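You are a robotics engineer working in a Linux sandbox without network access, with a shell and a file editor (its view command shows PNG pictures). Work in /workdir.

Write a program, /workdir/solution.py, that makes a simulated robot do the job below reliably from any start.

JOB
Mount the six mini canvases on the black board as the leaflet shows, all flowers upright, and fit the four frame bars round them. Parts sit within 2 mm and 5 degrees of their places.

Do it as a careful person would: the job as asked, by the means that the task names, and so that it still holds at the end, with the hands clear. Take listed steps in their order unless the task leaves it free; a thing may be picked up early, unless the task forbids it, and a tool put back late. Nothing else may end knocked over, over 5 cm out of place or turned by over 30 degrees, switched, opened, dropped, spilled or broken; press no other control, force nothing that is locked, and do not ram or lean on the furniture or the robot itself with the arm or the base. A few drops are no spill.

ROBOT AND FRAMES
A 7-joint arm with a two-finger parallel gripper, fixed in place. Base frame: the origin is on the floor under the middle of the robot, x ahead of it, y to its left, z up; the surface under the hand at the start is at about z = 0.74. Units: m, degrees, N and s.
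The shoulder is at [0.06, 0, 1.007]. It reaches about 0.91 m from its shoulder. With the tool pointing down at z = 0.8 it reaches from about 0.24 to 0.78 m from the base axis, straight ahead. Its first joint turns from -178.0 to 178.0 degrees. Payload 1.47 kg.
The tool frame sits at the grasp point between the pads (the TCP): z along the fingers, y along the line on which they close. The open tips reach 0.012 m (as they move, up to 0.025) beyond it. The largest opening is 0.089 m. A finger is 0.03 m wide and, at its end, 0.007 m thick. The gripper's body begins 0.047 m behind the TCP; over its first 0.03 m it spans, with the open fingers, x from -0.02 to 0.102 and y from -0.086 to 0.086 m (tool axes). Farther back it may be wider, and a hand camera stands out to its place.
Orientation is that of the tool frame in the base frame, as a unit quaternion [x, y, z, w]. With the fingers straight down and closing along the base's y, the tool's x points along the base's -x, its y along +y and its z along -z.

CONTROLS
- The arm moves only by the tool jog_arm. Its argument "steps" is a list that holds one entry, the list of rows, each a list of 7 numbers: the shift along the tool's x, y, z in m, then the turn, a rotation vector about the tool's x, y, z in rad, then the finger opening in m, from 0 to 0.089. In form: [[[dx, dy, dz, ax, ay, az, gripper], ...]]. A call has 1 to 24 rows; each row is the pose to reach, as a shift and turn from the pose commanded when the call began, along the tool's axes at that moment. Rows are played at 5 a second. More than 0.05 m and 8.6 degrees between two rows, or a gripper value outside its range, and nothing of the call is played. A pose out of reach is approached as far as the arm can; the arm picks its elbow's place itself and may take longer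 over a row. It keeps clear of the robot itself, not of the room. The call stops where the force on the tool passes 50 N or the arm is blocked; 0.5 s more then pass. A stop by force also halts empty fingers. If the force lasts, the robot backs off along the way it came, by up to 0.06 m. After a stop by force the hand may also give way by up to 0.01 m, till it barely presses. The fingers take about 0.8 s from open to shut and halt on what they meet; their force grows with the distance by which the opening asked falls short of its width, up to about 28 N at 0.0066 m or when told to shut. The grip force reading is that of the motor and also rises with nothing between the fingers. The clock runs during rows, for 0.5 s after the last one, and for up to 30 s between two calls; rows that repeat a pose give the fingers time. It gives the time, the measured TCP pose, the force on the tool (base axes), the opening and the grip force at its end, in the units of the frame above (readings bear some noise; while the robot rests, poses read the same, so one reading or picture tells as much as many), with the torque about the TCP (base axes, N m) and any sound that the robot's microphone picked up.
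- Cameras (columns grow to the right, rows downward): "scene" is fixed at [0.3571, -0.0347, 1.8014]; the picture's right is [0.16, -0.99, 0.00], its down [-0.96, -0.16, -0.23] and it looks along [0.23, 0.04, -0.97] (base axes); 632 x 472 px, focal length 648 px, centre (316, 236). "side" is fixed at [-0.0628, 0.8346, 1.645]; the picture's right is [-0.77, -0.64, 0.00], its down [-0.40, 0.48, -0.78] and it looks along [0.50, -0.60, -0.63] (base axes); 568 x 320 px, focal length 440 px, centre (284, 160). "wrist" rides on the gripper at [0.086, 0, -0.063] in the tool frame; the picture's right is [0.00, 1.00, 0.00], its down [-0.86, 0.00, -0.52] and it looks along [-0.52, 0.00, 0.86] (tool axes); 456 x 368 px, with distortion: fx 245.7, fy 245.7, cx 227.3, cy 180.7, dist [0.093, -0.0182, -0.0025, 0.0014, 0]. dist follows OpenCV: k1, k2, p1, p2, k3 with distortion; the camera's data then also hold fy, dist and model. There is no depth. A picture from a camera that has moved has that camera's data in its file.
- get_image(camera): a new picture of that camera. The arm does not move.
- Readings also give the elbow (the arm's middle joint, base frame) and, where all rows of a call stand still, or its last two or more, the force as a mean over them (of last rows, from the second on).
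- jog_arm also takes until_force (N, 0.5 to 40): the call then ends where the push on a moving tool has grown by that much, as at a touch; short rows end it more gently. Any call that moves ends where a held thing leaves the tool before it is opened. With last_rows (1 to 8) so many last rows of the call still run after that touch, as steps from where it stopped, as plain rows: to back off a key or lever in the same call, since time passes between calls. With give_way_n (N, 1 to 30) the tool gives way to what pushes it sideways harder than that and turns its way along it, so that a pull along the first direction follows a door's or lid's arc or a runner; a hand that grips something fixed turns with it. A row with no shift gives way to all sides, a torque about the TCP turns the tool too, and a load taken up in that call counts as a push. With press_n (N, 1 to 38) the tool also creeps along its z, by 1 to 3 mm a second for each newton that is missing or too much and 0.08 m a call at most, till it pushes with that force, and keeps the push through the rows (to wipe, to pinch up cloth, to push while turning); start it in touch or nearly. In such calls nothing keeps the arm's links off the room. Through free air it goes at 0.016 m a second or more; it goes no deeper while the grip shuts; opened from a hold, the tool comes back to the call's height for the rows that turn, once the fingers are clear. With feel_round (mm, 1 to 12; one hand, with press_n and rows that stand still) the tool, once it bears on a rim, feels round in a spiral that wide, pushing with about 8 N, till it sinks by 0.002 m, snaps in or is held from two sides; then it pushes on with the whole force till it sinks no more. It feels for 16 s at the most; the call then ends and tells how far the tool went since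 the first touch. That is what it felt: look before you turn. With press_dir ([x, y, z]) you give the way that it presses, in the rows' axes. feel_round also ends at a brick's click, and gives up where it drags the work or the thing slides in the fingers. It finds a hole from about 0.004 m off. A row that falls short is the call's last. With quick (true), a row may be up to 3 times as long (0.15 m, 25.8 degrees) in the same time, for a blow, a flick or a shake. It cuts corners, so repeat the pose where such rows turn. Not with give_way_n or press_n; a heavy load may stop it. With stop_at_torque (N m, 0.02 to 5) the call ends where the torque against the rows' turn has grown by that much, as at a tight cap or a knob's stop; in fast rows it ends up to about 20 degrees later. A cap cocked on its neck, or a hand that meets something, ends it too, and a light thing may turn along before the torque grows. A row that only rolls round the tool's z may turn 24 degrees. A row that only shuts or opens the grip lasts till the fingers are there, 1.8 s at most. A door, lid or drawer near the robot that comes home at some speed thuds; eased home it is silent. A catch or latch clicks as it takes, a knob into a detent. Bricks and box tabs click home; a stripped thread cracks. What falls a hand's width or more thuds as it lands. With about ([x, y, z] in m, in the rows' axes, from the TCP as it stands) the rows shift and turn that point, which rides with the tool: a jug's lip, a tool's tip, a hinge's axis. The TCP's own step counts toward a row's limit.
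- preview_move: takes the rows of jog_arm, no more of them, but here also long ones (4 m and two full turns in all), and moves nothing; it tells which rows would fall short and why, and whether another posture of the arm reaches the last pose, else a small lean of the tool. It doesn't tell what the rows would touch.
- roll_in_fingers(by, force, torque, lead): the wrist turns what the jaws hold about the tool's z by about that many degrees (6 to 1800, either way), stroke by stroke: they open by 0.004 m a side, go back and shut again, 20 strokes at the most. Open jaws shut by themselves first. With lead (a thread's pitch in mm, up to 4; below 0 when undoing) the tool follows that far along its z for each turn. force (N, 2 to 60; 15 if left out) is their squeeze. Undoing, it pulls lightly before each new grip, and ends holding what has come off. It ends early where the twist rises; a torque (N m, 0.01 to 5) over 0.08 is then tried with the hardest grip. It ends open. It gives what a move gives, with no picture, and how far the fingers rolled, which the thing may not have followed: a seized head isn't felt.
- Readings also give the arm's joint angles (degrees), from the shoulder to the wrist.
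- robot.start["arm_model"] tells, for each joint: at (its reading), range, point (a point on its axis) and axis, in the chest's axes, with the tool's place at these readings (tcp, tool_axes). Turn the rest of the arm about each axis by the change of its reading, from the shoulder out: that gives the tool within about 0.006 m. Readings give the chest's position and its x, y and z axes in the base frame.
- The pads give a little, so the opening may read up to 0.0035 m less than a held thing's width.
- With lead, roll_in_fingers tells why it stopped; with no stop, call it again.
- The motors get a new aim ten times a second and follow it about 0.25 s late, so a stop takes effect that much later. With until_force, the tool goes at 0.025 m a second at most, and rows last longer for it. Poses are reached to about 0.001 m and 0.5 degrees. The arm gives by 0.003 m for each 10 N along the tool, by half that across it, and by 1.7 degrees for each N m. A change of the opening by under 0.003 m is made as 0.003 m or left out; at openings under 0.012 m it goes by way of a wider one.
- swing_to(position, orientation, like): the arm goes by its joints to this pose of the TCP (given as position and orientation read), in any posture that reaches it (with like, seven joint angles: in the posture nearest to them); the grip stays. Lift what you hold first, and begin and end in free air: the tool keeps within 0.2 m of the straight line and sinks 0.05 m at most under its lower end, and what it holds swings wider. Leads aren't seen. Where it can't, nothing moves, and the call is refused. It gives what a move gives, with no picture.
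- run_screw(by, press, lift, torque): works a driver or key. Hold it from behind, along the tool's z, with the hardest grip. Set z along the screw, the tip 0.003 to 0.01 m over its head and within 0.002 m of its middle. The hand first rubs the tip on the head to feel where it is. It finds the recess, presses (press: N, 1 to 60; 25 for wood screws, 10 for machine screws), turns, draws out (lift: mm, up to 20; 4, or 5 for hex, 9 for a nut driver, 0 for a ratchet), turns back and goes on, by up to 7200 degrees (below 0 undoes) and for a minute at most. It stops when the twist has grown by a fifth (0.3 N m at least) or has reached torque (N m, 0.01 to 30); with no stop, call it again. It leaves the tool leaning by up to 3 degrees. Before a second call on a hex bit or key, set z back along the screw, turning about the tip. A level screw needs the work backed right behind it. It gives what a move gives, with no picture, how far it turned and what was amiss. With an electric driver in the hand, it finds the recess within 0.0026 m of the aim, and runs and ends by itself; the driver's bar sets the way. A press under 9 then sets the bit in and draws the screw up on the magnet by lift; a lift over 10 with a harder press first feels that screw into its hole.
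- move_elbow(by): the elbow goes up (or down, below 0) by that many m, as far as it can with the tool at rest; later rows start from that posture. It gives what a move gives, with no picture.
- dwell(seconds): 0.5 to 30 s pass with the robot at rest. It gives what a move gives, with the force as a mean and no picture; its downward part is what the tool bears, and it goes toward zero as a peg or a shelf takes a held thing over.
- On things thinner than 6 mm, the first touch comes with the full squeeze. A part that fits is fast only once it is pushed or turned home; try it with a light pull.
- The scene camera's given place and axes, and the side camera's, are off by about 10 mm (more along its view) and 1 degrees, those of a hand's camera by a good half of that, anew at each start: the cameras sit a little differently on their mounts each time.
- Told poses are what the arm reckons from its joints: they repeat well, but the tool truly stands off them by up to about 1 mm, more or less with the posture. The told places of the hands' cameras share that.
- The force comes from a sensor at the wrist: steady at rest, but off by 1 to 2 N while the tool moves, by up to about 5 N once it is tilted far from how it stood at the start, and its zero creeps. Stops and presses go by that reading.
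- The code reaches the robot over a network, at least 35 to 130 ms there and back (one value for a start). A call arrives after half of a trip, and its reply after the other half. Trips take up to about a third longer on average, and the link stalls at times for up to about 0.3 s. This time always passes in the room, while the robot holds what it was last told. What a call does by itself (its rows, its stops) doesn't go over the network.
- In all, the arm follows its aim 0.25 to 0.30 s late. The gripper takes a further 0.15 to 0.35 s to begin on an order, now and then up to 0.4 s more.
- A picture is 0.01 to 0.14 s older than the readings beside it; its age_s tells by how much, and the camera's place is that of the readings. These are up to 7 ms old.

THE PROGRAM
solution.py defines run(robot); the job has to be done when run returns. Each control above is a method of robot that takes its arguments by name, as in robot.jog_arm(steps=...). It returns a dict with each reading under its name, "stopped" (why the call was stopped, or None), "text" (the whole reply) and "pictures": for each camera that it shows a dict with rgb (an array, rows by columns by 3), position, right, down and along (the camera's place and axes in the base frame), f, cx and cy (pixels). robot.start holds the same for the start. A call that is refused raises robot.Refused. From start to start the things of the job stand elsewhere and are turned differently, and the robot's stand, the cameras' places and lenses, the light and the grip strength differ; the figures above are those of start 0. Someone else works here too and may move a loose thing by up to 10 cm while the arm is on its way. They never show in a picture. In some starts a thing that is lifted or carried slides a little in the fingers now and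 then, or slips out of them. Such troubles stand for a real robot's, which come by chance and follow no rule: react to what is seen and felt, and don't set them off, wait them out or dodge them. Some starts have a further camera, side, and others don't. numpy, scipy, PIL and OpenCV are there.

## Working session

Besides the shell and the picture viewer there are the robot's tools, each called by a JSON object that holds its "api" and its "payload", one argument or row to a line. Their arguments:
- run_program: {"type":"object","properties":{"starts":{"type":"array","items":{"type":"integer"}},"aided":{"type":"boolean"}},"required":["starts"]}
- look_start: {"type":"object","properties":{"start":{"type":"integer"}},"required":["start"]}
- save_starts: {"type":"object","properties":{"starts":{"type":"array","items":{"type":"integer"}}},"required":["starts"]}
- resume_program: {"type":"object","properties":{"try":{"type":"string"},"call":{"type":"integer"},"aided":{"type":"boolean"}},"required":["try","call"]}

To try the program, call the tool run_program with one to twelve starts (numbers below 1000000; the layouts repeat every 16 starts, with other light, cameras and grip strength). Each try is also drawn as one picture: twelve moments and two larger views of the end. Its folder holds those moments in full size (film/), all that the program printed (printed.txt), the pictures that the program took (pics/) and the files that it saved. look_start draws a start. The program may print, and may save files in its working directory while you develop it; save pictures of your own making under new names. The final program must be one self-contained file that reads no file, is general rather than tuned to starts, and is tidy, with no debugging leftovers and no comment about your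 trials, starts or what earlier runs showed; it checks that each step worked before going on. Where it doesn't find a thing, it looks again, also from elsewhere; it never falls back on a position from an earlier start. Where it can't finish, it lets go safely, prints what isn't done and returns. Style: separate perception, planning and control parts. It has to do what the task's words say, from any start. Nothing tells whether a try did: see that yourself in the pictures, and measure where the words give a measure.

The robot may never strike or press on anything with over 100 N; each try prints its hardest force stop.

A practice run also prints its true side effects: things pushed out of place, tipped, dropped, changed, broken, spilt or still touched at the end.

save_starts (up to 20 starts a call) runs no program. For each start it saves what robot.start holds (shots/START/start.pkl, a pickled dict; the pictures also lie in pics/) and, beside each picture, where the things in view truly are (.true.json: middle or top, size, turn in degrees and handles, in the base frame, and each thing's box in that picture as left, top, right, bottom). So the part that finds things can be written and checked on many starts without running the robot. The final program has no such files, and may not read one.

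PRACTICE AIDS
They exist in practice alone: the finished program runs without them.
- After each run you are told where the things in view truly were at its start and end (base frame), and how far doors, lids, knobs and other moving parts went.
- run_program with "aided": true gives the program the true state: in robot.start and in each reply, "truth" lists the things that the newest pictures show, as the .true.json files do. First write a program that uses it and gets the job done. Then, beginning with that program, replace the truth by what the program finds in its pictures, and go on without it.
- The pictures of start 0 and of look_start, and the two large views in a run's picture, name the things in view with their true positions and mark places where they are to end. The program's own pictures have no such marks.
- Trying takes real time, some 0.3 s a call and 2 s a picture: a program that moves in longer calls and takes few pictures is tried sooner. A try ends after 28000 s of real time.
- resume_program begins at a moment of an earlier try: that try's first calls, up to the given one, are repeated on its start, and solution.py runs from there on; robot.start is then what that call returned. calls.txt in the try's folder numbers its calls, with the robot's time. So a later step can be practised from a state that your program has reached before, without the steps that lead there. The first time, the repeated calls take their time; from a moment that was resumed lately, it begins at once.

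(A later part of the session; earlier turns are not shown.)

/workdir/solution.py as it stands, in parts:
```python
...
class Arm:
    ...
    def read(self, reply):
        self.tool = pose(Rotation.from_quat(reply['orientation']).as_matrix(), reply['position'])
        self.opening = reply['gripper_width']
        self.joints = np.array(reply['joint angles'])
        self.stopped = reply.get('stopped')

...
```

View /workdir/view/board_sym.png

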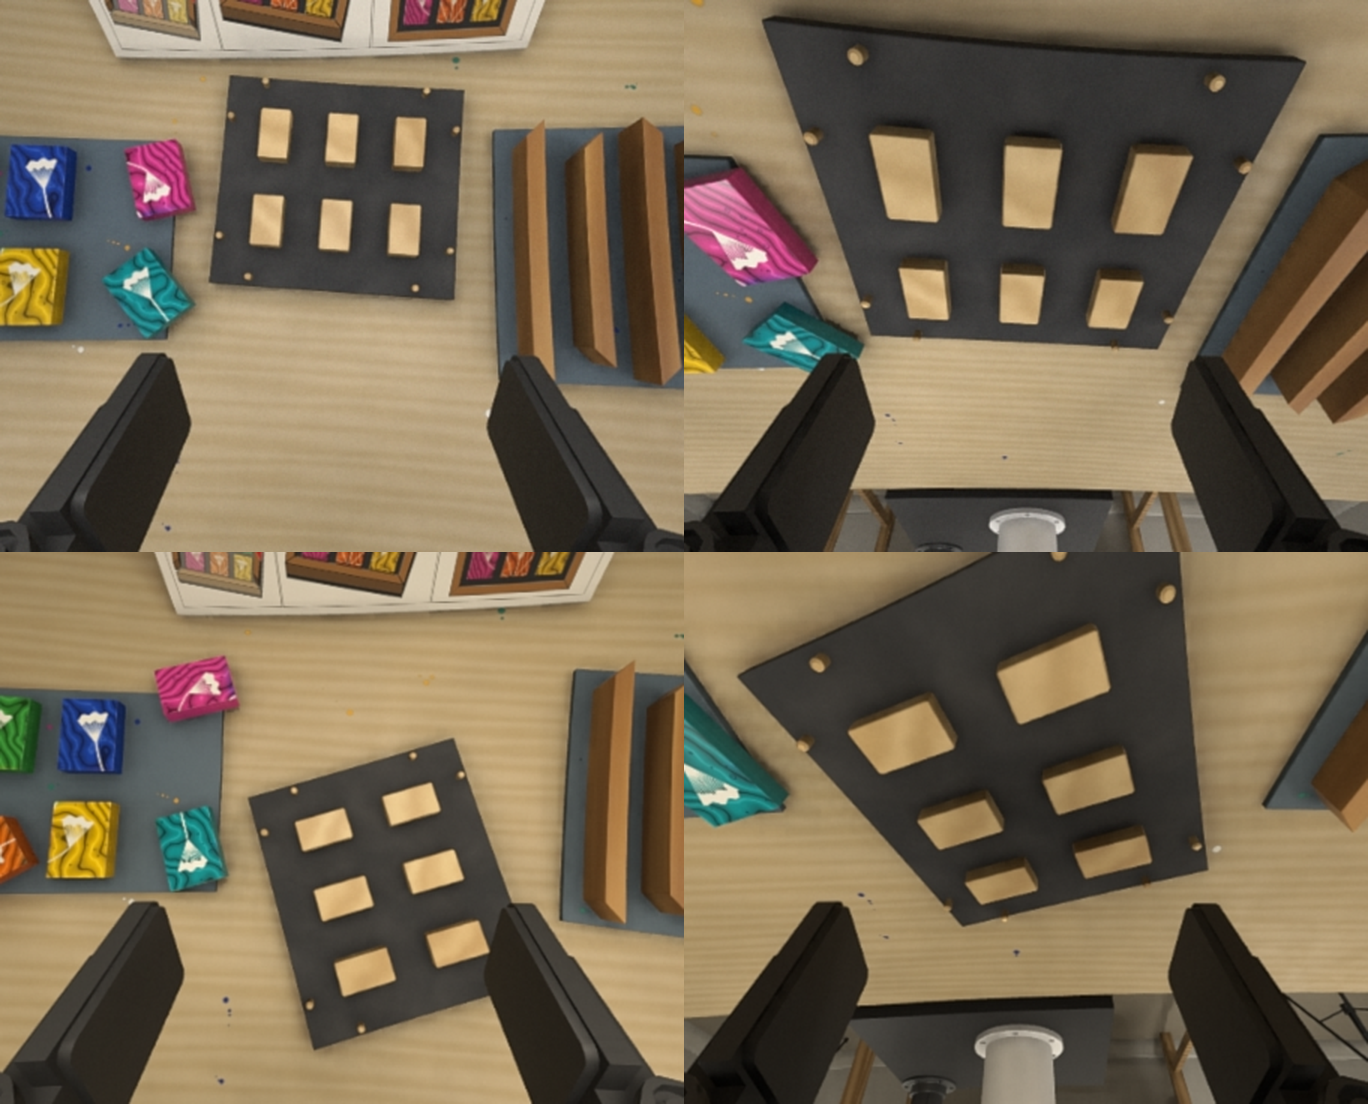

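{"api": "run_program", "payload": {
  "starts": [412,413,414,415,416,417,418,419,420,421,422,423],
  "aided": false
}}

```text
start 412: the program ran to its end; ended at 575 s after 373 calls; force stops 0; side effects: none; picture: runs/044_start412/film.png
truly, at the start (base frame, m): backing board middle [0.642, -0.051, 0.753], turned -96.0 degrees; blue mini canvas middle [0.664, 0.243, 0.753], turned -91.0 degrees; teal mini canvas middle [0.531, 0.165, 0.753], turned 168.0 degrees; green mini canvas middle [0.665, 0.323, 0.753], turned -93.0 degrees; yellow mini canvas middle [0.516, 0.247, 0.753], turned 84.0 degrees; orange mini canvas middle [0.538, 0.327, 0.753], turned 100.0 degrees; pink mini canvas middle [0.659, 0.132, 0.753], turned -180.0 degrees; long frame bar middle [0.5, -0.218, 0.761], turned -1.0 degrees; short frame bar middle [0.568, -0.257, 0.761], turned 179.0 degrees; long frame bar middle [0.606, -0.328, 0.761], turned 2.0 degrees; short frame bar middle [0.608, -0.378, 0.761], turned 2.0 degrees; mini canvas board middle [0.614, 0.243, 0.743], turned -91.0 degrees
truly, at the end (base frame, m): backing board middle [0.642, -0.05, 0.753], turned -96.0 degrees; blue mini canvas middle [0.691, 0.011, 0.765], turned -96.0 degrees; teal mini canvas middle [0.684, -0.054, 0.765], turned -96.0 degrees; green mini canvas middle [0.678, -0.121, 0.765], turned -96.0 degrees; yellow mini canvas middle [0.592, -0.112, 0.765], turned -96.0 degrees; orange mini canvas middle [0.599, -0.046, 0.765], turned -95.0 degrees; pink mini canvas middle [0.605, 0.02, 0.765], turned -96.0 degrees; long frame bar middle [0.544, -0.04, 0.769], turned 84.0 degrees; short frame bar middle [0.631, -0.161, 0.769], turned 174.0 degrees; long frame bar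 middle [0.74, -0.061, 0.769], turned -96.0 degrees; short frame bar middle [0.654, 0.06, 0.769], turned -6.0 degrees; frame bar board middle [0.605, -0.303, 0.743], turned -88.0 degrees; float frame leaflet middle [0.882, -0.07, 0.873], turned -90.0 degrees; mini canvas board middle [0.614, 0.243, 0.743], turned -91.0 degrees
Done: the six canvases and the four frame bars sit in their places.

start 413: the program ran to its end; ended at 538 s after 366 calls; force stops 0; side effects: none; picture: runs/044_start413/film.png
truly, at the start (base frame, m): backing board middle [0.624, 0.013, 0.753], turned -86.0 degrees; blue mini canvas middle [0.655, 0.29, 0.753], turned -90.0 degrees; teal mini canvas middle [0.626, 0.213, 0.753], turned -92.0 degrees; green mini canvas middle [0.655, 0.37, 0.753], turned -92.0 degrees; yellow mini canvas middle [0.556, 0.312, 0.753], turned -9.0 degrees; orange mini canvas middle [0.464, 0.371, 0.747], turned -16.0 degrees; pink mini canvas middle [0.712, 0.204, 0.752], turned -172.0 degrees; long frame bar middle [0.615, -0.162, 0.761], turned 177.0 degrees; short frame bar middle [0.612, -0.212, 0.761], turned 177.0 degrees; long frame bar middle [0.61, -0.262, 0.761], turned -3.0 degrees; short frame bar middle [0.615, -0.359, 0.755], turned 178.0 degrees; frame bar board middle [0.611, -0.237, 0.743], turned -93.0 degrees; red painting t-shirt middle [0.556, -0.528, 0.775], its own corners (two of the hem, then the upper outer ends) [[0.497, -0.553, 0.741], [0.547, -0.506, 0.741], [0.662, -0.539, 0.741], [0.581, -0.568, 0.741]], the middle of its top edge [0.572, -0.55, 0.817], 17% lying open
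truly, at the end (base frame, m): backing board middle [0.624, 0.013, 0.753], turned -86.0 degrees; blue mini canvas middle [0.662, 0.082, 0.765], turned -86.0 degrees; teal mini canvas middle [0.666, 0.016, 0.765], turned -86.0 degrees; green mini canvas middle [0.671, -0.05, 0.765], turned -86.0 degrees; yellow mini canvas middle [0.585, -0.056, 0.765], turned -86.0 degrees; orange mini canvas middle [0.581, 0.01, 0.765], turned -86.0 degrees; pink mini canvas middle [0.576, 0.076, 0.765], turned -86.0 degrees; long frame bar middle [0.526, 0.006, 0.769], turned 94.0 degrees; short frame bar middle [0.632, -0.098, 0.769], turned -176.0 degrees; long frame bar middle [0.722, 0.02, 0.769], turned -86.0 degrees; short frame bar middle [0.616, 0.124, 0.769], turned 4.0 degrees; frame bar board middle [0.611, -0.237, 0.743], turned -93.0 degrees; float frame leaflet middle [0.886, -0.043, 0.873], turned -89.0 degrees; mini canvas board middle [0.605, 0.29, 0.743], turned -90.0 degrees
Done: the six canvases and the four frame bars sit in their places.

start 414: the program ran to its end; ended at 598 s after 400 calls; force stops 0; side effects: none; picture: runs/044_start414/film.png
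truly, at the start (base frame, m): backing board middle [0.582, 0.101, 0.753], turned 168.0 degrees; blue mini canvas middle [0.708, 0.383, 0.753], turned -90.0 degrees; teal mini canvas middle [0.577, 0.296, 0.753], turned -83.0 degrees; green mini canvas middle [0.708, 0.463, 0.753], turned -92.0 degrees; yellow mini canvas middle [0.608, 0.383, 0.753], turned -90.0 degrees; orange mini canvas middle [0.572, 0.467, 0.753], turned -22.0 degrees; pink mini canvas middle [0.709, 0.303, 0.753], turned 92.0 degrees; long frame bar middle [0.646, -0.08, 0.761], turned -177.0 degrees; short frame bar middle [0.668, -0.129, 0.761], turned 7.0 degrees; long frame bar middle [0.651, -0.18, 0.761], turned 3.0 degrees; short frame bar middle [0.654, -0.23, 0.761], turned 3.0 degrees; mini canvas board middle [0.658, 0.383, 0.743], turned -90.0 degrees; frame bar board middle [0.65, -0.155, 0.743], turned -87.0 degrees
truly, at the end (base frame, m): backing board middle [0.581, 0.101, 0.753], turned 168.0 degrees; blue mini canvas middle [0.525, 0.157, 0.765], turned -12.0 degrees; teal mini canvas middle [0.59, 0.143, 0.765], turned -12.0 degrees; green mini canvas middle [0.655, 0.13, 0.765], turned -11.0 degrees; yellow mini canvas middle [0.637, 0.046, 0.765], turned -12.0 degrees; orange mini canvas middle [0.572, 0.059, 0.765], turned -12.0 degrees; pink mini canvas middle [0.508, 0.073, 0.765], turned -12.0 degrees; long frame bar middle [0.562, 0.005, 0.769], turned 168.0 degrees; short frame bar middle [0.473, 0.124, 0.769], turned 79.0 degrees; long frame bar middle [0.601, 0.197, 0.769], turned -11.0 degrees; short frame bar middle [0.69, 0.079, 0.769], turned -101.0 degrees; frame bar board middle [0.65, -0.155, 0.743], turned -87.0 degrees; float frame leaflet middle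 [0.94, 0.109, 0.873], turned -91.0 degrees; mini canvas board middle [0.658, 0.383, 0.743], turned -90.0 degrees
Done: the six canvases and the four frame bars sit in their places.

start 415: the program ran to its end; ended at 726 s after 520 calls; force stops 0; side effects: none; picture: runs/044_start415/film.png
truly, at the start (base frame, m): backing board middle [0.575, 0.002, 0.753], turned 15.0 degrees; blue mini canvas middle [0.655, 0.29, 0.753], turned -90.0 degrees; teal mini canvas middle [0.555, 0.21, 0.753], turned 92.0 degrees; green mini canvas middle [0.655, 0.37, 0.753], turned -92.0 degrees; yellow mini canvas middle [0.555, 0.29, 0.753], turned -90.0 degrees; orange mini canvas middle [0.468, 0.378, 0.75], turned -27.0 degrees; pink mini canvas middle [0.655, 0.21, 0.753], turned 92.0 degrees; long frame bar middle [0.615, -0.175, 0.761], turned -180.0 degrees; short frame bar middle [0.615, -0.225, 0.761], turned -180.0 degrees; long frame bar middle [0.615, -0.275, 0.761], turned 0.0 degrees; short frame bar middle [0.622, -0.355, 0.76], turned -166.0 degrees; frame bar board middle [0.615, -0.25, 0.743], turned -90.0 degrees; red painting t-shirt middle [0.556, -0.528, 0.775], its own corners (two of the hem, then the upper outer ends) [[0.497, -0.553, 0.741], [0.547, -0.506, 0.741], [0.662, -0.539, 0.741], [0.581, -0.568, 0.741]], the middle of its top edge [0.572, -0.55, 0.817], 17% lying open
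truly, at the end (base frame, m): backing board middle [0.575, 0.002, 0.753], turned 15.0 degrees; blue mini canvas middle [0.65, -0.023, 0.765], turned -165.0 degrees; teal mini canvas middle [0.587, -0.04, 0.765], turned -165.0 degrees; green mini canvas middle [0.522, -0.056, 0.765], turned -166.0 degrees; yellow mini canvas middle [0.501, 0.027, 0.765], turned -166.0 degrees; orange mini canvas middle [0.565, 0.044, 0.765], turned -165.0 degrees; pink mini canvas middle [0.629, 0.06, 0.765], turned -165.0 degrees; long frame bar middle [0.601, -0.093, 0.769], turned -165.0 degrees; short frame bar middle [0.468, -0.026, 0.769], turned 105.0 degrees; long frame bar middle [0.551, 0.097, 0.769], turned 15.0 degrees; short frame bar middle [0.683, 0.03, 0.769], turned -75.0 degrees; frame bar board middle [0.615, -0.25, 0.743], turned -90.0 degrees; float frame leaflet middle [0.88, 0.007, 0.873], turned -94.0 degrees; mini canvas board middle [0.605, 0.29, 0.743], turned -90.0 degrees
Trying again: the yellow canvas does not go home.
Done: the six canvases and the four frame bars sit in their places.

start 416: the program ran to its end; ended at 589 s after 382 calls; force stops 0; side effects: none; picture: runs/044_start416/film.png
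truly, at the start (base frame, m): backing board middle [0.604, 0.009, 0.753], turned -176.0 degrees; blue mini canvas middle [0.66, 0.301, 0.753], turned -88.0 degrees; teal mini canvas middle [0.516, 0.218, 0.753], turned -87.0 degrees; green mini canvas middle [0.657, 0.381, 0.753], turned -90.0 degrees; yellow mini canvas middle [0.551, 0.297, 0.753], turned -112.0 degrees; orange mini canvas middle [0.557, 0.378, 0.753], turned 90.0 degrees; pink mini canvas middle [0.699, 0.209, 0.753], turned -156.0 degrees; long frame bar middle [0.575, -0.179, 0.761], turned -176.0 degrees; short frame bar middle [0.606, -0.21, 0.761], turned -177.0 degrees; long frame bar middle [0.608, -0.26, 0.761], turned 3.0 degrees; short frame bar middle [0.593, -0.343, 0.76], turned -161.0 degrees; frame bar board middle [0.607, -0.235, 0.743], turned -87.0 degrees
truly, at the end (base frame, m): backing board middle [0.604, 0.009, 0.753], turned -176.0 degrees; blue mini canvas middle [0.673, -0.029, 0.765], turned -176.0 degrees; teal mini canvas middle [0.607, -0.034, 0.765], turned -176.0 degrees; green mini canvas middle [0.542, -0.038, 0.765], turned -176.0 degrees; yellow mini canvas middle [0.535, 0.048, 0.765], turned -176.0 degrees; orange mini canvas middle [0.602, 0.051, 0.765], turned -176.0 degrees; pink mini canvas middle [0.667, 0.056, 0.765], turned -176.0 degrees; long frame bar middle [0.611, -0.089, 0.769], turned -176.0 degrees; short frame bar middle [0.493, 0.001, 0.769], turned 94.0 degrees; long frame bar middle [0.597, 0.107, 0.769], turned 4.0 degrees; short frame bar middle [0.715, 0.017, 0.769], turned -86.0 degrees; frame bar board middle [0.607, -0.235, 0.743], turned -87.0 degrees; float frame leaflet middle [0.882, 0.054, 0.873], turned -91.0 degrees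; mini canvas board middle [0.61, 0.299, 0.743], turned -88.0 degrees
Done: the six canvases and the four frame bars sit in their places.

start 417: the program ran to its end; ended at 591 s after 389 calls; force stops 0; side effects: none; picture: runs/044_start417/film.png
truly, at the start (base frame, m): backing board middle [0.578, -0.009, 0.753], turned -170.0 degrees; blue mini canvas middle [0.669, 0.285, 0.753], turned -93.0 degrees; teal mini canvas middle [0.557, 0.183, 0.753], turned 63.0 degrees; green mini canvas middle [0.673, 0.365, 0.753], turned -95.0 degrees; yellow mini canvas middle [0.462, 0.299, 0.747], turned -103.0 degrees; orange mini canvas middle [0.573, 0.37, 0.753], turned 85.0 degrees; pink mini canvas middle [0.692, 0.199, 0.753], turned 116.0 degrees; long frame bar middle [0.541, -0.189, 0.761], turned 177.0 degrees; short frame bar middle [0.61, -0.233, 0.761], turned 179.0 degrees; long frame bar middle [0.609, -0.283, 0.761], turned -1.0 degrees; short frame bar middle [0.58, -0.327, 0.761], turned -179.0 degrees; mini canvas board middle [0.62, 0.288, 0.743], turned -93.0 degrees
truly, at the end (base frame, m): backing board middle [0.579, -0.009, 0.753], turned -170.0 degrees; blue mini canvas middle [0.651, -0.04, 0.765], turned -170.0 degrees; teal mini canvas middle [0.586, -0.051, 0.765], turned -170.0 degrees; green mini canvas middle [0.521, -0.063, 0.765], turned -171.0 degrees; yellow mini canvas middle [0.507, 0.023, 0.765], turned -171.0 degrees; orange mini canvas middle [0.572, 0.033, 0.765], turned -170.0 degrees; pink mini canvas middle [0.637, 0.045, 0.765], turned -170.0 degrees; long frame bar middle [0.595, -0.106, 0.769], turned -171.0 degrees; short frame bar middle [0.47, -0.027, 0.769], turned 99.0 degrees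; long frame bar middle [0.563, 0.088, 0.769], turned 10.0 degrees; short frame bar middle [0.688, 0.009, 0.769], turned -80.0 degrees; mini canvas board middle [0.62, 0.288, 0.743], turned -93.0 degrees; frame bar board middle [0.609, -0.258, 0.743], turned -91.0 degrees; float frame leaflet middle [0.877, 0.003, 0.873], turned -86.0 degrees
Done: the six canvases and the four frame bars sit in their places.

start 418: the program ran to its end; ended at 558 s after 381 calls; force stops 0; side effects: none; picture: runs/044_start418/film.png
truly, at the start (base frame, m): backing board middle [0.619, -0.007, 0.753], turned -91.0 degrees; blue mini canvas middle [0.657, 0.28, 0.753], turned -88.0 degrees; teal mini canvas middle [0.559, 0.197, 0.753], turned 94.0 degrees; green mini canvas middle [0.654, 0.36, 0.753], turned -90.0 degrees; yellow mini canvas middle [0.557, 0.277, 0.753], turned -88.0 degrees; orange mini canvas middle [0.481, 0.353, 0.751], turned -60.0 degrees; pink mini canvas middle [0.659, 0.2, 0.753], turned 94.0 degrees; long frame bar middle [0.597, -0.186, 0.761], turned -179.0 degrees; short frame bar middle [0.597, -0.236, 0.761], turned -179.0 degrees; long frame bar middle [0.598, -0.286, 0.761], turned 1.0 degrees; short frame bar middle [0.599, -0.336, 0.761], turned 1.0 degrees; frame bar board middle [0.598, -0.261, 0.743], turned -89.0 degrees; red painting t-shirt middle [0.556, -0.528, 0.775], its own corners (two of the hem, then the upper outer ends) [[0.497, -0.553, 0.741], [0.547, -0.506, 0.741], [0.662, -0.539, 0.741], [0.581, -0.568, 0.741]], the middle of its top edge [0.572, -0.55, 0.817], 17% lying open; float frame leaflet middle [0.871, -0.005, 0.873], turned -93.0 degrees
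truly, at the end (base frame, m): backing board middle [0.618, -0.006, 0.753], turned -91.0 degrees; blue mini canvas middle [0.662, 0.058, 0.765], turned -91.0 degrees; teal mini canvas middle [0.661, -0.007, 0.765], turned -91.0 degrees; green mini canvas middle [0.66, -0.073, 0.765], turned -91.0 degrees; yellow mini canvas middle [0.574, -0.071, 0.765], turned -91.0 degrees; orange mini canvas middle [0.575, -0.005, 0.765], turned -91.0 degrees; pink mini canvas middle [0.576, 0.061, 0.765], turned -91.0 degrees; long frame bar middle [0.717, -0.008, 0.769], turned -91.0 degrees; short frame bar middle [0.617, -0.118, 0.769], turned 179.0 degrees; long frame bar middle [0.52, -0.005, 0.769], turned 89.0 degrees; short frame bar middle [0.62, 0.104, 0.769], turned -1.0 degrees; frame bar board middle [0.598, -0.261, 0.743], turned -89.0 degrees; float frame leaflet middle [0.871, -0.005, 0.873], turned -93.0 degrees; mini canvas board middle [0.607, 0.278, 0.743], turned -88.0 degrees
Trying again: the short frame bar is no longer where it was.
Done: the six canvases and the four frame bars sit in their places.

start 419: the program ran to its end; ended at 674 s after 468 calls; force stops 0; side effects: none; picture: runs/044_start419/film.png
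truly, at the start (base frame, m): backing board middle [0.513, -0.045, 0.753], turned 17.0 degrees; blue mini canvas middle [0.655, 0.24, 0.753], turned -90.0 degrees; teal mini canvas middle [0.547, 0.141, 0.753], turned 106.0 degrees; green mini canvas middle [0.655, 0.32, 0.753], turned -92.0 degrees; yellow mini canvas middle [0.555, 0.24, 0.753], turned -90.0 degrees; orange mini canvas middle [0.537, 0.325, 0.753], turned -149.0 degrees; pink mini canvas middle [0.707, 0.143, 0.752], turned -163.0 degrees; long frame bar middle [0.602, -0.246, 0.761], turned 173.0 degrees; short frame bar middle [0.596, -0.296, 0.761], turned 173.0 degrees; long frame bar middle [0.59, -0.345, 0.761], turned -7.0 degrees; short frame bar middle [0.628, -0.409, 0.761], turned 11.0 degrees; mini canvas board middle [0.605, 0.24, 0.743], turned -90.0 degrees
truly, at the end (base frame, m): backing board middle [0.512, -0.042, 0.753], turned 16.0 degrees; blue mini canvas middle [0.588, -0.065, 0.765], turned -164.0 degrees; teal mini canvas middle [0.525, -0.084, 0.765], turned -164.0 degrees; green mini canvas middle [0.461, -0.102, 0.765], turned -164.0 degrees; yellow mini canvas middle [0.437, -0.019, 0.765], turned -164.0 degrees; orange mini canvas middle [0.5, -0.001, 0.765], turned -164.0 degrees; pink mini canvas middle [0.564, 0.017, 0.765], turned -164.0 degrees; long frame bar middle [0.539, -0.137, 0.769], turned -164.0 degrees; short frame bar middle [0.406, -0.073, 0.769], turned 106.0 degrees; long frame bar middle [0.486, 0.052, 0.769], turned 16.0 degrees; short frame bar middle [0.62, -0.012, 0.769], turned -74.0 degrees; frame bar board middle [0.593, -0.321, 0.743], turned -97.0 degrees; float frame leaflet middle [0.89, -0.039, 0.873], turned -89.0 degrees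; mini canvas board middle [0.605, 0.24, 0.743], turned -90.0 degrees
Trying again: the short frame bar is no longer where it was.
Done: the six canvases and the four frame bars sit in their places.

start 420: the program ran to its end; ended at 607 s after 412 calls; force stops 0; side effects: none; picture: runs/044_start420/film.png
truly, at the start (base frame, m): backing board middle [0.526, 0.022, 0.753], turned -1.0 degrees; blue mini canvas middle [0.655, 0.29, 0.753], turned -90.0 degrees; teal mini canvas middle [0.543, 0.197, 0.753], turned 114.0 degrees; green mini canvas middle [0.616, 0.384, 0.753], turned 112.0 degrees; yellow mini canvas middle [0.555, 0.29, 0.753], turned -90.0 degrees; orange mini canvas middle [0.463, 0.361, 0.747], turned -150.0 degrees; pink mini canvas middle [0.704, 0.2, 0.753], turned -9.0 degrees; long frame bar middle [0.605, -0.172, 0.761], turned 176.0 degrees; short frame bar middle [0.563, -0.224, 0.761], turned -1.0 degrees; long frame bar middle [0.599, -0.272, 0.761], turned -4.0 degrees; short frame bar middle [0.596, -0.322, 0.761], turned -4.0 degrees; frame bar board middle [0.6, -0.247, 0.743], turned -94.0 degrees
truly, at the end (base frame, m): backing board middle [0.525, 0.022, 0.753], turned -1.0 degrees; blue mini canvas middle [0.46, 0.066, 0.765], turned -1.0 degrees; teal mini canvas middle [0.526, 0.065, 0.765], turned -1.0 degrees; green mini canvas middle [0.592, 0.063, 0.765], turned -1.0 degrees; yellow mini canvas middle [0.59, -0.023, 0.765], turned -1.0 degrees; orange mini canvas middle [0.524, -0.021, 0.765], turned -1.0 degrees; pink mini canvas middle [0.458, -0.02, 0.765], turned -1.0 degrees; long frame bar middle [0.524, -0.076, 0.769], turned 179.0 degrees; short frame bar middle [0.415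, 0.024, 0.769], turned 89.0 degrees; long frame bar middle [0.527, 0.12, 0.769], turned -1.0 degrees; short frame bar middle [0.637, 0.02, 0.769], turned -91.0 degrees; frame bar board middle [0.6, -0.247, 0.743], turned -94.0 degrees; float frame leaflet middle [0.869, 0.037, 0.873], turned -88.0 degrees; mini canvas board middle [0.605, 0.29, 0.743], turned -90.0 degrees
Trying again: the blue canvas is no longer where it was.
Done: the six canvases and the four frame bars sit in their places.

start 421: the program ran to its end; ended at 639 s after 434 calls; force stops 0; side effects: none; picture: runs/044_start421/film.png
truly, at the start (base frame, m): backing board middle [0.608, 0.002, 0.753], turned -92.0 degrees; blue mini canvas middle [0.655, 0.29, 0.753], turned -90.0 degrees; teal mini canvas middle [0.548, 0.19, 0.753], turned -100.0 degrees; green mini canvas middle [0.655, 0.37, 0.753], turned -92.0 degrees; yellow mini canvas middle [0.464, 0.344, 0.747], turned -175.0 degrees; orange mini canvas middle [0.551, 0.353, 0.753], turned -89.0 degrees; pink mini canvas middle [0.672, 0.18, 0.753], turned -115.0 degrees; long frame bar middle [0.6, -0.191, 0.761], turned 175.0 degrees; short frame bar middle [0.595, -0.24, 0.761], turned 175.0 degrees; long frame bar middle [0.591, -0.29, 0.761], turned -5.0 degrees; short frame bar middle [0.629, -0.347, 0.761], turned -16.0 degrees; frame bar board middle [0.593, -0.265, 0.743], turned -95.0 degrees
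truly, at the end (base frame, m): backing board middle [0.607, 0.003, 0.753], turned -92.0 degrees; blue mini canvas middle [0.652, 0.068, 0.765], turned -92.0 degrees; teal mini canvas middle [0.65, 0.002, 0.765], turned -92.0 degrees; green mini canvas middle [0.648, -0.064, 0.765], turned -92.0 degrees; yellow mini canvas middle [0.562, -0.062, 0.765], turned -91.0 degrees; orange mini canvas middle [0.564, 0.004, 0.765], turned -92.0 degrees; pink mini canvas middle [0.565, 0.07, 0.765], turned -92.0 degrees; long frame bar middle [0.509, 0.005, 0.769], turned 89.0 degrees; short frame bar middle [0.605, -0.108, 0.769], turned 179.0 degrees; long frame bar middle [0.705, 0.0, 0.769], turned -91.0 degrees; short frame bar middle [0.611, 0.114, 0.769], turned -1.0 degrees; frame bar board middle [0.593, -0.265, 0.743], turned -95.0 degrees; float frame leaflet middle [0.883, 0.028, 0.873], turned -86.0 degrees; mini canvas board middle [0.605, 0.29, 0.743], turned -90.0 degrees
Trying again: the blue canvas is no longer where it was.
Trying again: a move ended early (stopped in row 2: the held thing left the tool).
Done: the six canvases and the four frame bars sit in their places.

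start 422: the program ran to its end; ended at 650 s after 416 calls; force stops 0; side effects: none; picture: runs/044_start422/film.png
truly, at the start (base frame, m): backing board middle [0.678, -0.054, 0.753], turned -91.0 degrees; blue mini canvas middle [0.689, 0.209, 0.753], turned -171.0 degrees; teal mini canvas middle [0.555, 0.136, 0.753], turned 130.0 degrees; green mini canvas middle [0.712, 0.314, 0.753], turned -95.0 degrees; yellow mini canvas middle [0.583, 0.231, 0.753], turned 82.0 degrees; orange mini canvas middle [0.613, 0.319, 0.753], turned 85.0 degrees; pink mini canvas middle [0.762, 0.118, 0.751], turned 70.0 degrees; long frame bar middle [0.643, -0.254, 0.761], turned -173.0 degrees; short frame bar middle [0.675, -0.288, 0.761], turned -173.0 degrees; long frame bar middle [0.655, -0.353, 0.761], turned 7.0 degrees; short frame bar middle [0.661, -0.403, 0.761], turned 7.0 degrees; red painting t-shirt middle [0.606, -0.579, 0.775], its own corners (two of the hem, then the upper outer ends) [[0.546, -0.603, 0.741], [0.597, -0.556, 0.741], [0.712, -0.59, 0.741], [0.63, -0.618, 0.741]], the middle of its top edge [0.622, -0.6, 0.817], 17% lying open; frame bar board middle [0.652, -0.329, 0.743], turned -83.0 degrees
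truly, at the end (base frame, m): backing board middle [0.678, -0.053, 0.753], turned -91.0 degrees; blue mini canvas middle [0.723, 0.012, 0.765], turned -91.0 degrees; teal mini canvas middle [0.72, -0.054, 0.765], turned -91.0 degrees; green mini canvas middle [0.719, -0.12, 0.765], turned -92.0 degrees; yellow mini canvas middle [0.633, -0.118, 0.765], turned -92.0 degrees; orange mini canvas middle [0.635, -0.051, 0.765], turned -91.0 degrees; pink mini canvas middle [0.636, 0.015, 0.765], turned -91.0 degrees; long frame bar middle [0.579, -0.051, 0.769], turned 89.0 degrees; short frame bar middle [0.675, -0.164, 0.769], turned 179.0 degrees; long frame bar middle [0.776, -0.055, 0.769], turned -91.0 degrees; short frame bar middle [0.681, 0.058, 0.769], turned -1.0 degrees; frame bar board middle [0.652, -0.329, 0.743], turned -83.0 degrees; float frame leaflet middle [0.932, -0.012, 0.873], turned -90.0 degrees; mini canvas board middle [0.658, 0.237, 0.743], turned -93.0 degrees
Trying again: the teal canvas is no longer where it was.
Done: the six canvases and the four frame bars sit in their places.

start 423: the program ran to its end; ended at 583 s after 404 calls; force stops 0; side effects: none; picture: runs/044_start423/film.png
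truly, at the start (base frame, m): backing board middle [0.658, 0.004, 0.753], turned 86.0 degrees; blue mini canvas middle [0.655, 0.29, 0.753], turned -90.0 degrees; teal mini canvas middle [0.55, 0.184, 0.753], turned -51.0 degrees; green mini canvas middle [0.655, 0.37, 0.753], turned -92.0 degrees; yellow mini canvas middle [0.555, 0.29, 0.753], turned -90.0 degrees; orange mini canvas middle [0.555, 0.37, 0.753], turned 88.0 degrees; pink mini canvas middle [0.661, 0.18, 0.753], turned 104.0 degrees; long frame bar middle [0.594, -0.176, 0.761], turned 179.0 degrees; short frame bar middle [0.593, -0.226, 0.761], turned 179.0 degrees; long frame bar middle [0.592, -0.276, 0.761], turned -1.0 degrees; short frame bar middle [0.591, -0.326, 0.761], turned -1.0 degrees; frame bar board middle [0.593, -0.251, 0.743], turned -91.0 degrees
truly, at the end (base frame, m): backing board middle [0.657, 0.004, 0.753], turned 87.0 degrees; blue mini canvas middle [0.704, 0.067, 0.765], turned -93.0 degrees; teal mini canvas middle [0.7, 0.001, 0.765], turned -93.0 degrees; green mini canvas middle [0.697, -0.064, 0.765], turned -93.0 degrees; yellow mini canvas middle [0.61, -0.059, 0.765], turned -94.0 degrees; orange mini canvas middle [0.614, 0.007, 0.765], turned -93.0 degrees; pink mini canvas middle [0.619, 0.072, 0.765], turned -93.0 degrees; long frame bar middle [0.559, 0.009, 0.769], turned 87.0 degrees; short frame bar middle [0.651, -0.107, 0.769], turned 176.0 degrees; long frame bar middle [0.756, -0.002, 0.769], turned -93.0 degrees; short frame bar middle [0.664, 0.115, 0.769], turned -4.0 degrees; frame bar board middle [0.593, -0.251, 0.743], turned -91.0 degrees; float frame leaflet middle [0.894, 0.026, 0.873], turned -88.0 degrees; mini canvas board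 middle [0.605, 0.29, 0.743], turned -90.0 degrees
Trying again: a move ended early (stopped in row 7: the held thing left the tool).
Done: the six canvases and the four frame bars sit in their places.
```

```bash
cd /workdir
python3 - <<'EOF'
import re
src=open('dev/meas043.py').read()
new='''T = {
412:"642 -50 753 -96;691 11 765 -96;684 -54 765 -96;678 -121 765 -96;592 -112 765 -96;599 -46 765 -95;605 20 765 -96;544 -40 769 84;631 -161 769 174;740 -61 769 -96;654 60 769 -6",
413:"624 13 753 -86;662 82 765 -86;666 16 765 -86;671 -50 765 -86;585 -56 765 -86;581 10 765 -86;576 76 765 -86;526 6 769 94;632 -98 769 -176;722 20 769 -86;616 124 769 4",
414:"581 101 753 168;525 157 765 -12;590 143 765 -12;655 130 765 -11;637 46 765 -12;572 59 765 -12;508 73 765 -12;562 5 769 168;473 124 769 79;601 197 769 -11;690 79 769 -101",
415:"575 2 753 15;650 -23 765 -165;587 -40 765 -165;522 -56 765 -166;501 27 765 -166;565 44 765 -165;629 60 765 -165;601 -93 769 -165;468 -26 769 105;551 97 769 15;683 30 769 -75",
416:"604 9 753 -176;673 -29 765 -176;607 -34 765 -176;542 -38 765 -176;535 48 765 -176;602 51 765 -176;667 56 765 -176;611 -89 769 -176;493 1 769 94;597 107 769 4;715 17 769 -86",
417:"579 -9 753 -170;651 -40 765 -170;586 -51 765 -170;521 -63 765 -171;507 23 765 -171;572 33 765 -170;637 45 765 -170;595 -106 769 -171;470 -27 769 99;563 88 769 10;688 9 769 -80",
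418:"618 -6 753 -91;662 58 765 -91;661 -7 765 -91;660 -73 765 -91;574 -71 765 -91;575 -5 765 -91;576 61 765 -91;717 -8 769 -91;617 -118 769 179;520 -5 769 89;620 104 769 -1",
419:"512 -42 753 16;588 -65 765 -164;525 -84 765 -164;461 -102 765 -164;437 -19 765 -164;500 -1 765 -164;564 17 765 -164;539 -137 769 -164;406 -73 769 106;486 52 769 16;620 -12 769 -74",
420:"525 22 753 -1;460 66 765 -1;526 65 765 -1;592 63 765 -1;590 -23 765 -1;524 -21 765 -1;458 -20 765 -1;524 -76 769 179;415 24 769 89;527 120 769 -1;637 20 769 -91",
421:"607 3 753 -92;652 68 765 -92;650 2 765 -92;648 -64 765 -92;562 -62 765 -91;564 4 765 -92;565 70 765 -92;509 5 769 89;605 -108 769 179;705 0 769 -91;611 114 769 -1",
422:"678 -53 753 -91;723 12 765 -91;720 -54 765 -91;719 -120 765 -92;633 -118 765 -92;635 -51 765 -91;636 15 765 -91;579 -51 769 89;675 -164 769 179;776 -55 769 -91;681 58 769 -1",
423:"657 4 753 87;704 67 765 -93;700 1 765 -93;697 -64 765 -93;610 -59 765 -94;614 7 765 -93;619 72 765 -93;559 9 769 87;651 -107 769 176;756 -2 769 -93;664 115 769 -4",
}
'''
open('dev/meas044.py','w').write(re.sub(r'T = \{.*?\n\}\n',new,src,flags=re.S))
EOF
python3 dev/meas044.py | sed 's/np.float64//g'
md5sum solution.py runs/043_start400/solution.py runs/044_start423/solution.py
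grep -h "Trying" runs/043_*/printed.txt runs/044_*/printed.txt | sed 's/in row [0-9]*//' | sort | uniq -c
grep -l "left the tool" runs/043_*/printed.txt runs/044_*/printed.txt
python3 - <<'EOF'
from PIL import Image, ImageDraw
import glob
runs=sorted(glob.glob('/workdir/runs/043_start*')+glob.glob('/workdir/runs/044_start*'))
W,H=266,215
s=Image.new('RGB',(6*W,4*H))
for i,r in enumerate(runs):
    p=sorted(glob.glob(r+'/pics/*wrist*.png'))[-2]
    im=Image.open(p).convert('RGB').resize((W,H),Image.LANCZOS)
    ImageDraw.Draw(im).text((4,4),r[-3:],fill=(255,255,0))
    s.paste(im,((i%6)*W,(i//6)*H))
s.save('/workdir/view/ends.png')
EOF
```

```text
412 worst 1.1 mm 1 deg heights {(765.0)} {(769.0)} bar seats 4 flipped vs board frame False
413 worst 0.9 mm 0 deg heights {(765.0)} {(769.0)} bar seats 4 flipped vs board frame False
414 worst 1.4 mm 1 deg heights {(765.0)} {(769.0)} bar seats 4 flipped vs board frame True
415 worst 1.5 mm 1 deg heights {(765.0)} {(769.0)} bar seats 4 flipped vs board frame True
416 worst 1.3 mm 0 deg heights {(765.0)} {(769.0)} bar seats 4 flipped vs board frame False
417 worst 1.3 mm 1 deg heights {(765.0)} {(769.0)} bar seats 4 flipped vs board frame False
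418 worst 1.4 mm 0 deg heights {(765.0)} {(769.0)} bar seats 4 flipped vs board frame False
419 worst 1.4 mm 0 deg heights {(765.0)} {(769.0)} bar seats 4 flipped vs board frame True
420 worst 1.0 mm 0 deg heights {(765.0)} {(769.0)} bar seats 4 flipped vs board frame False
421 worst 1.9 mm 1 deg heights {(765.0)} {(769.0)} bar seats 4 flipped vs board frame False
422 worst 1.3 mm 1 deg heights {(765.0)} {(769.0)} bar seats 4 flipped vs board frame False
423 worst 1.5 mm 1 deg heights {(765.0)} {(769.0)} bar seats 4 flipped vs board frame True
--- board yaw refined within its rounding, from the four bars
412 canvases max 1.1  bars max 0.9
413 canvases max 0.9  bars max 0.3
414 canvases max 0.9  bars max 1.0
415 canvases max 1.2  bars max 1.2
416 canvases max 1.4  bars max 0.3
417 canvases max 0.7  bars max 0.6
418 canvases max 1.4  bars max 1.2
419 canvases max 1.4  bars max 1.2
420 canvases max 1.0  bars max 1.0
421 canvases max 0.7  bars max 1.1
422 canvases max 1.2  bars max 1.1
423 canvases max 1.2  bars max 1.2
9b828f431e4471eba7a4cd4ec23f9635  solution.py
9b828f431e4471eba7a4cd4ec23f9635  runs/043_start400/solution.py
9b828f431e4471eba7a4cd4ec23f9635  runs/044_start423/solution.py
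      5 Trying again: a move ended early (stopped : the held thing left the tool).
      2 Trying again: the blue canvas is no longer where it was.
      1 Trying again: the short frame bar does not seem to sit in its place.
      3 Trying again: the short frame bar is no longer where it was.
      2 Trying again: the teal canvas is no longer where it was.
      1 Trying again: the yellow canvas does not go home.
      1 Trying again: the yellow canvas is no longer where it was.
runs/043_start402/printed.txt
runs/043_start403/printed.txt
runs/043_start411/printed.txt
runs/044_start421/printed.txt
runs/044_start423/printed.txt
```

View /workdir/view/ends.png

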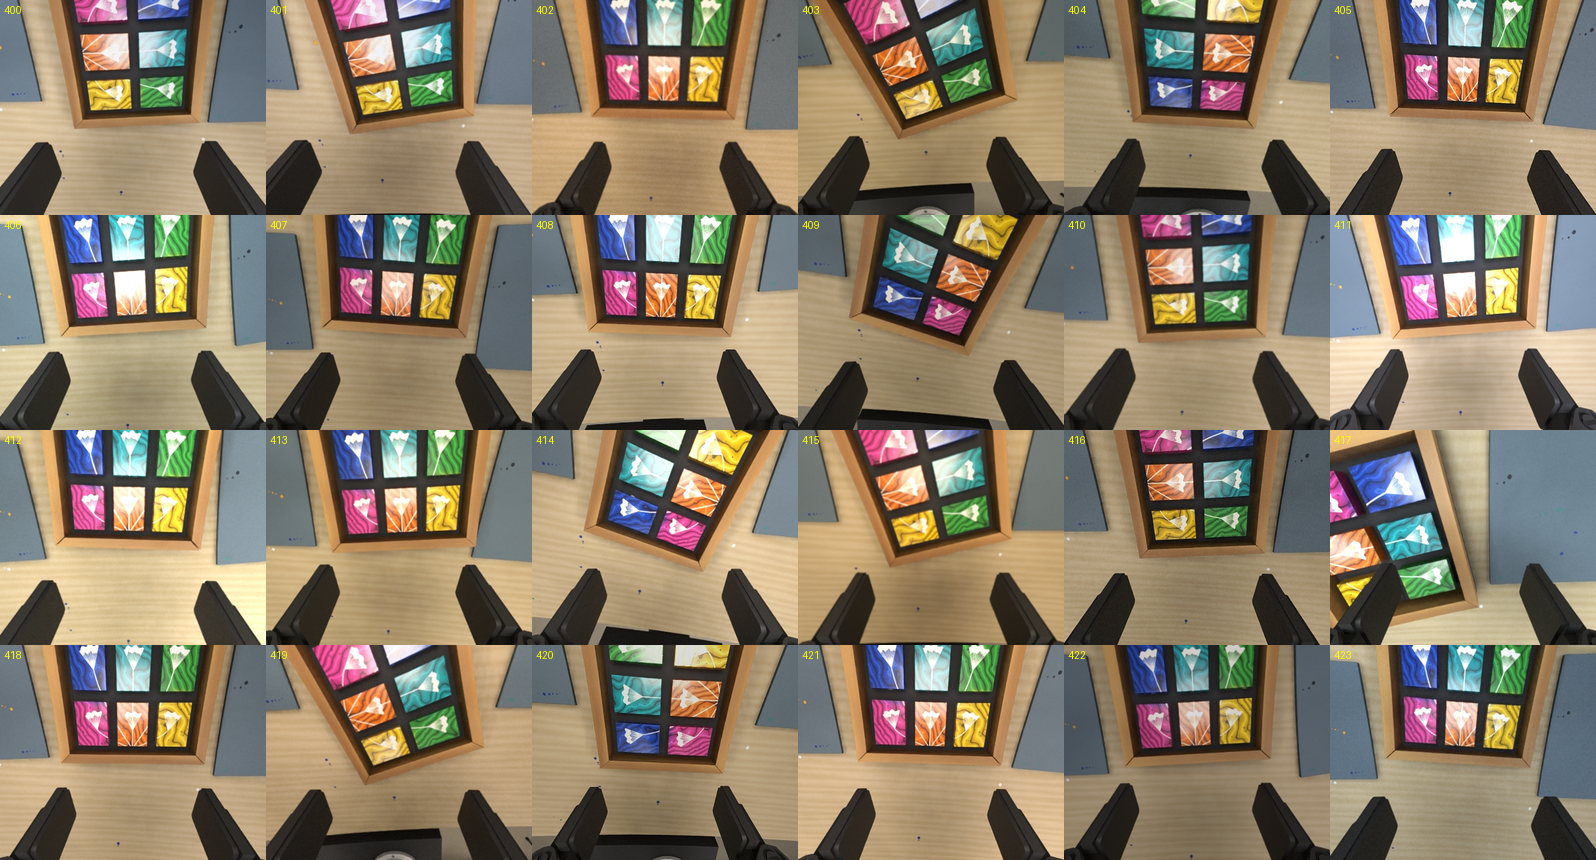

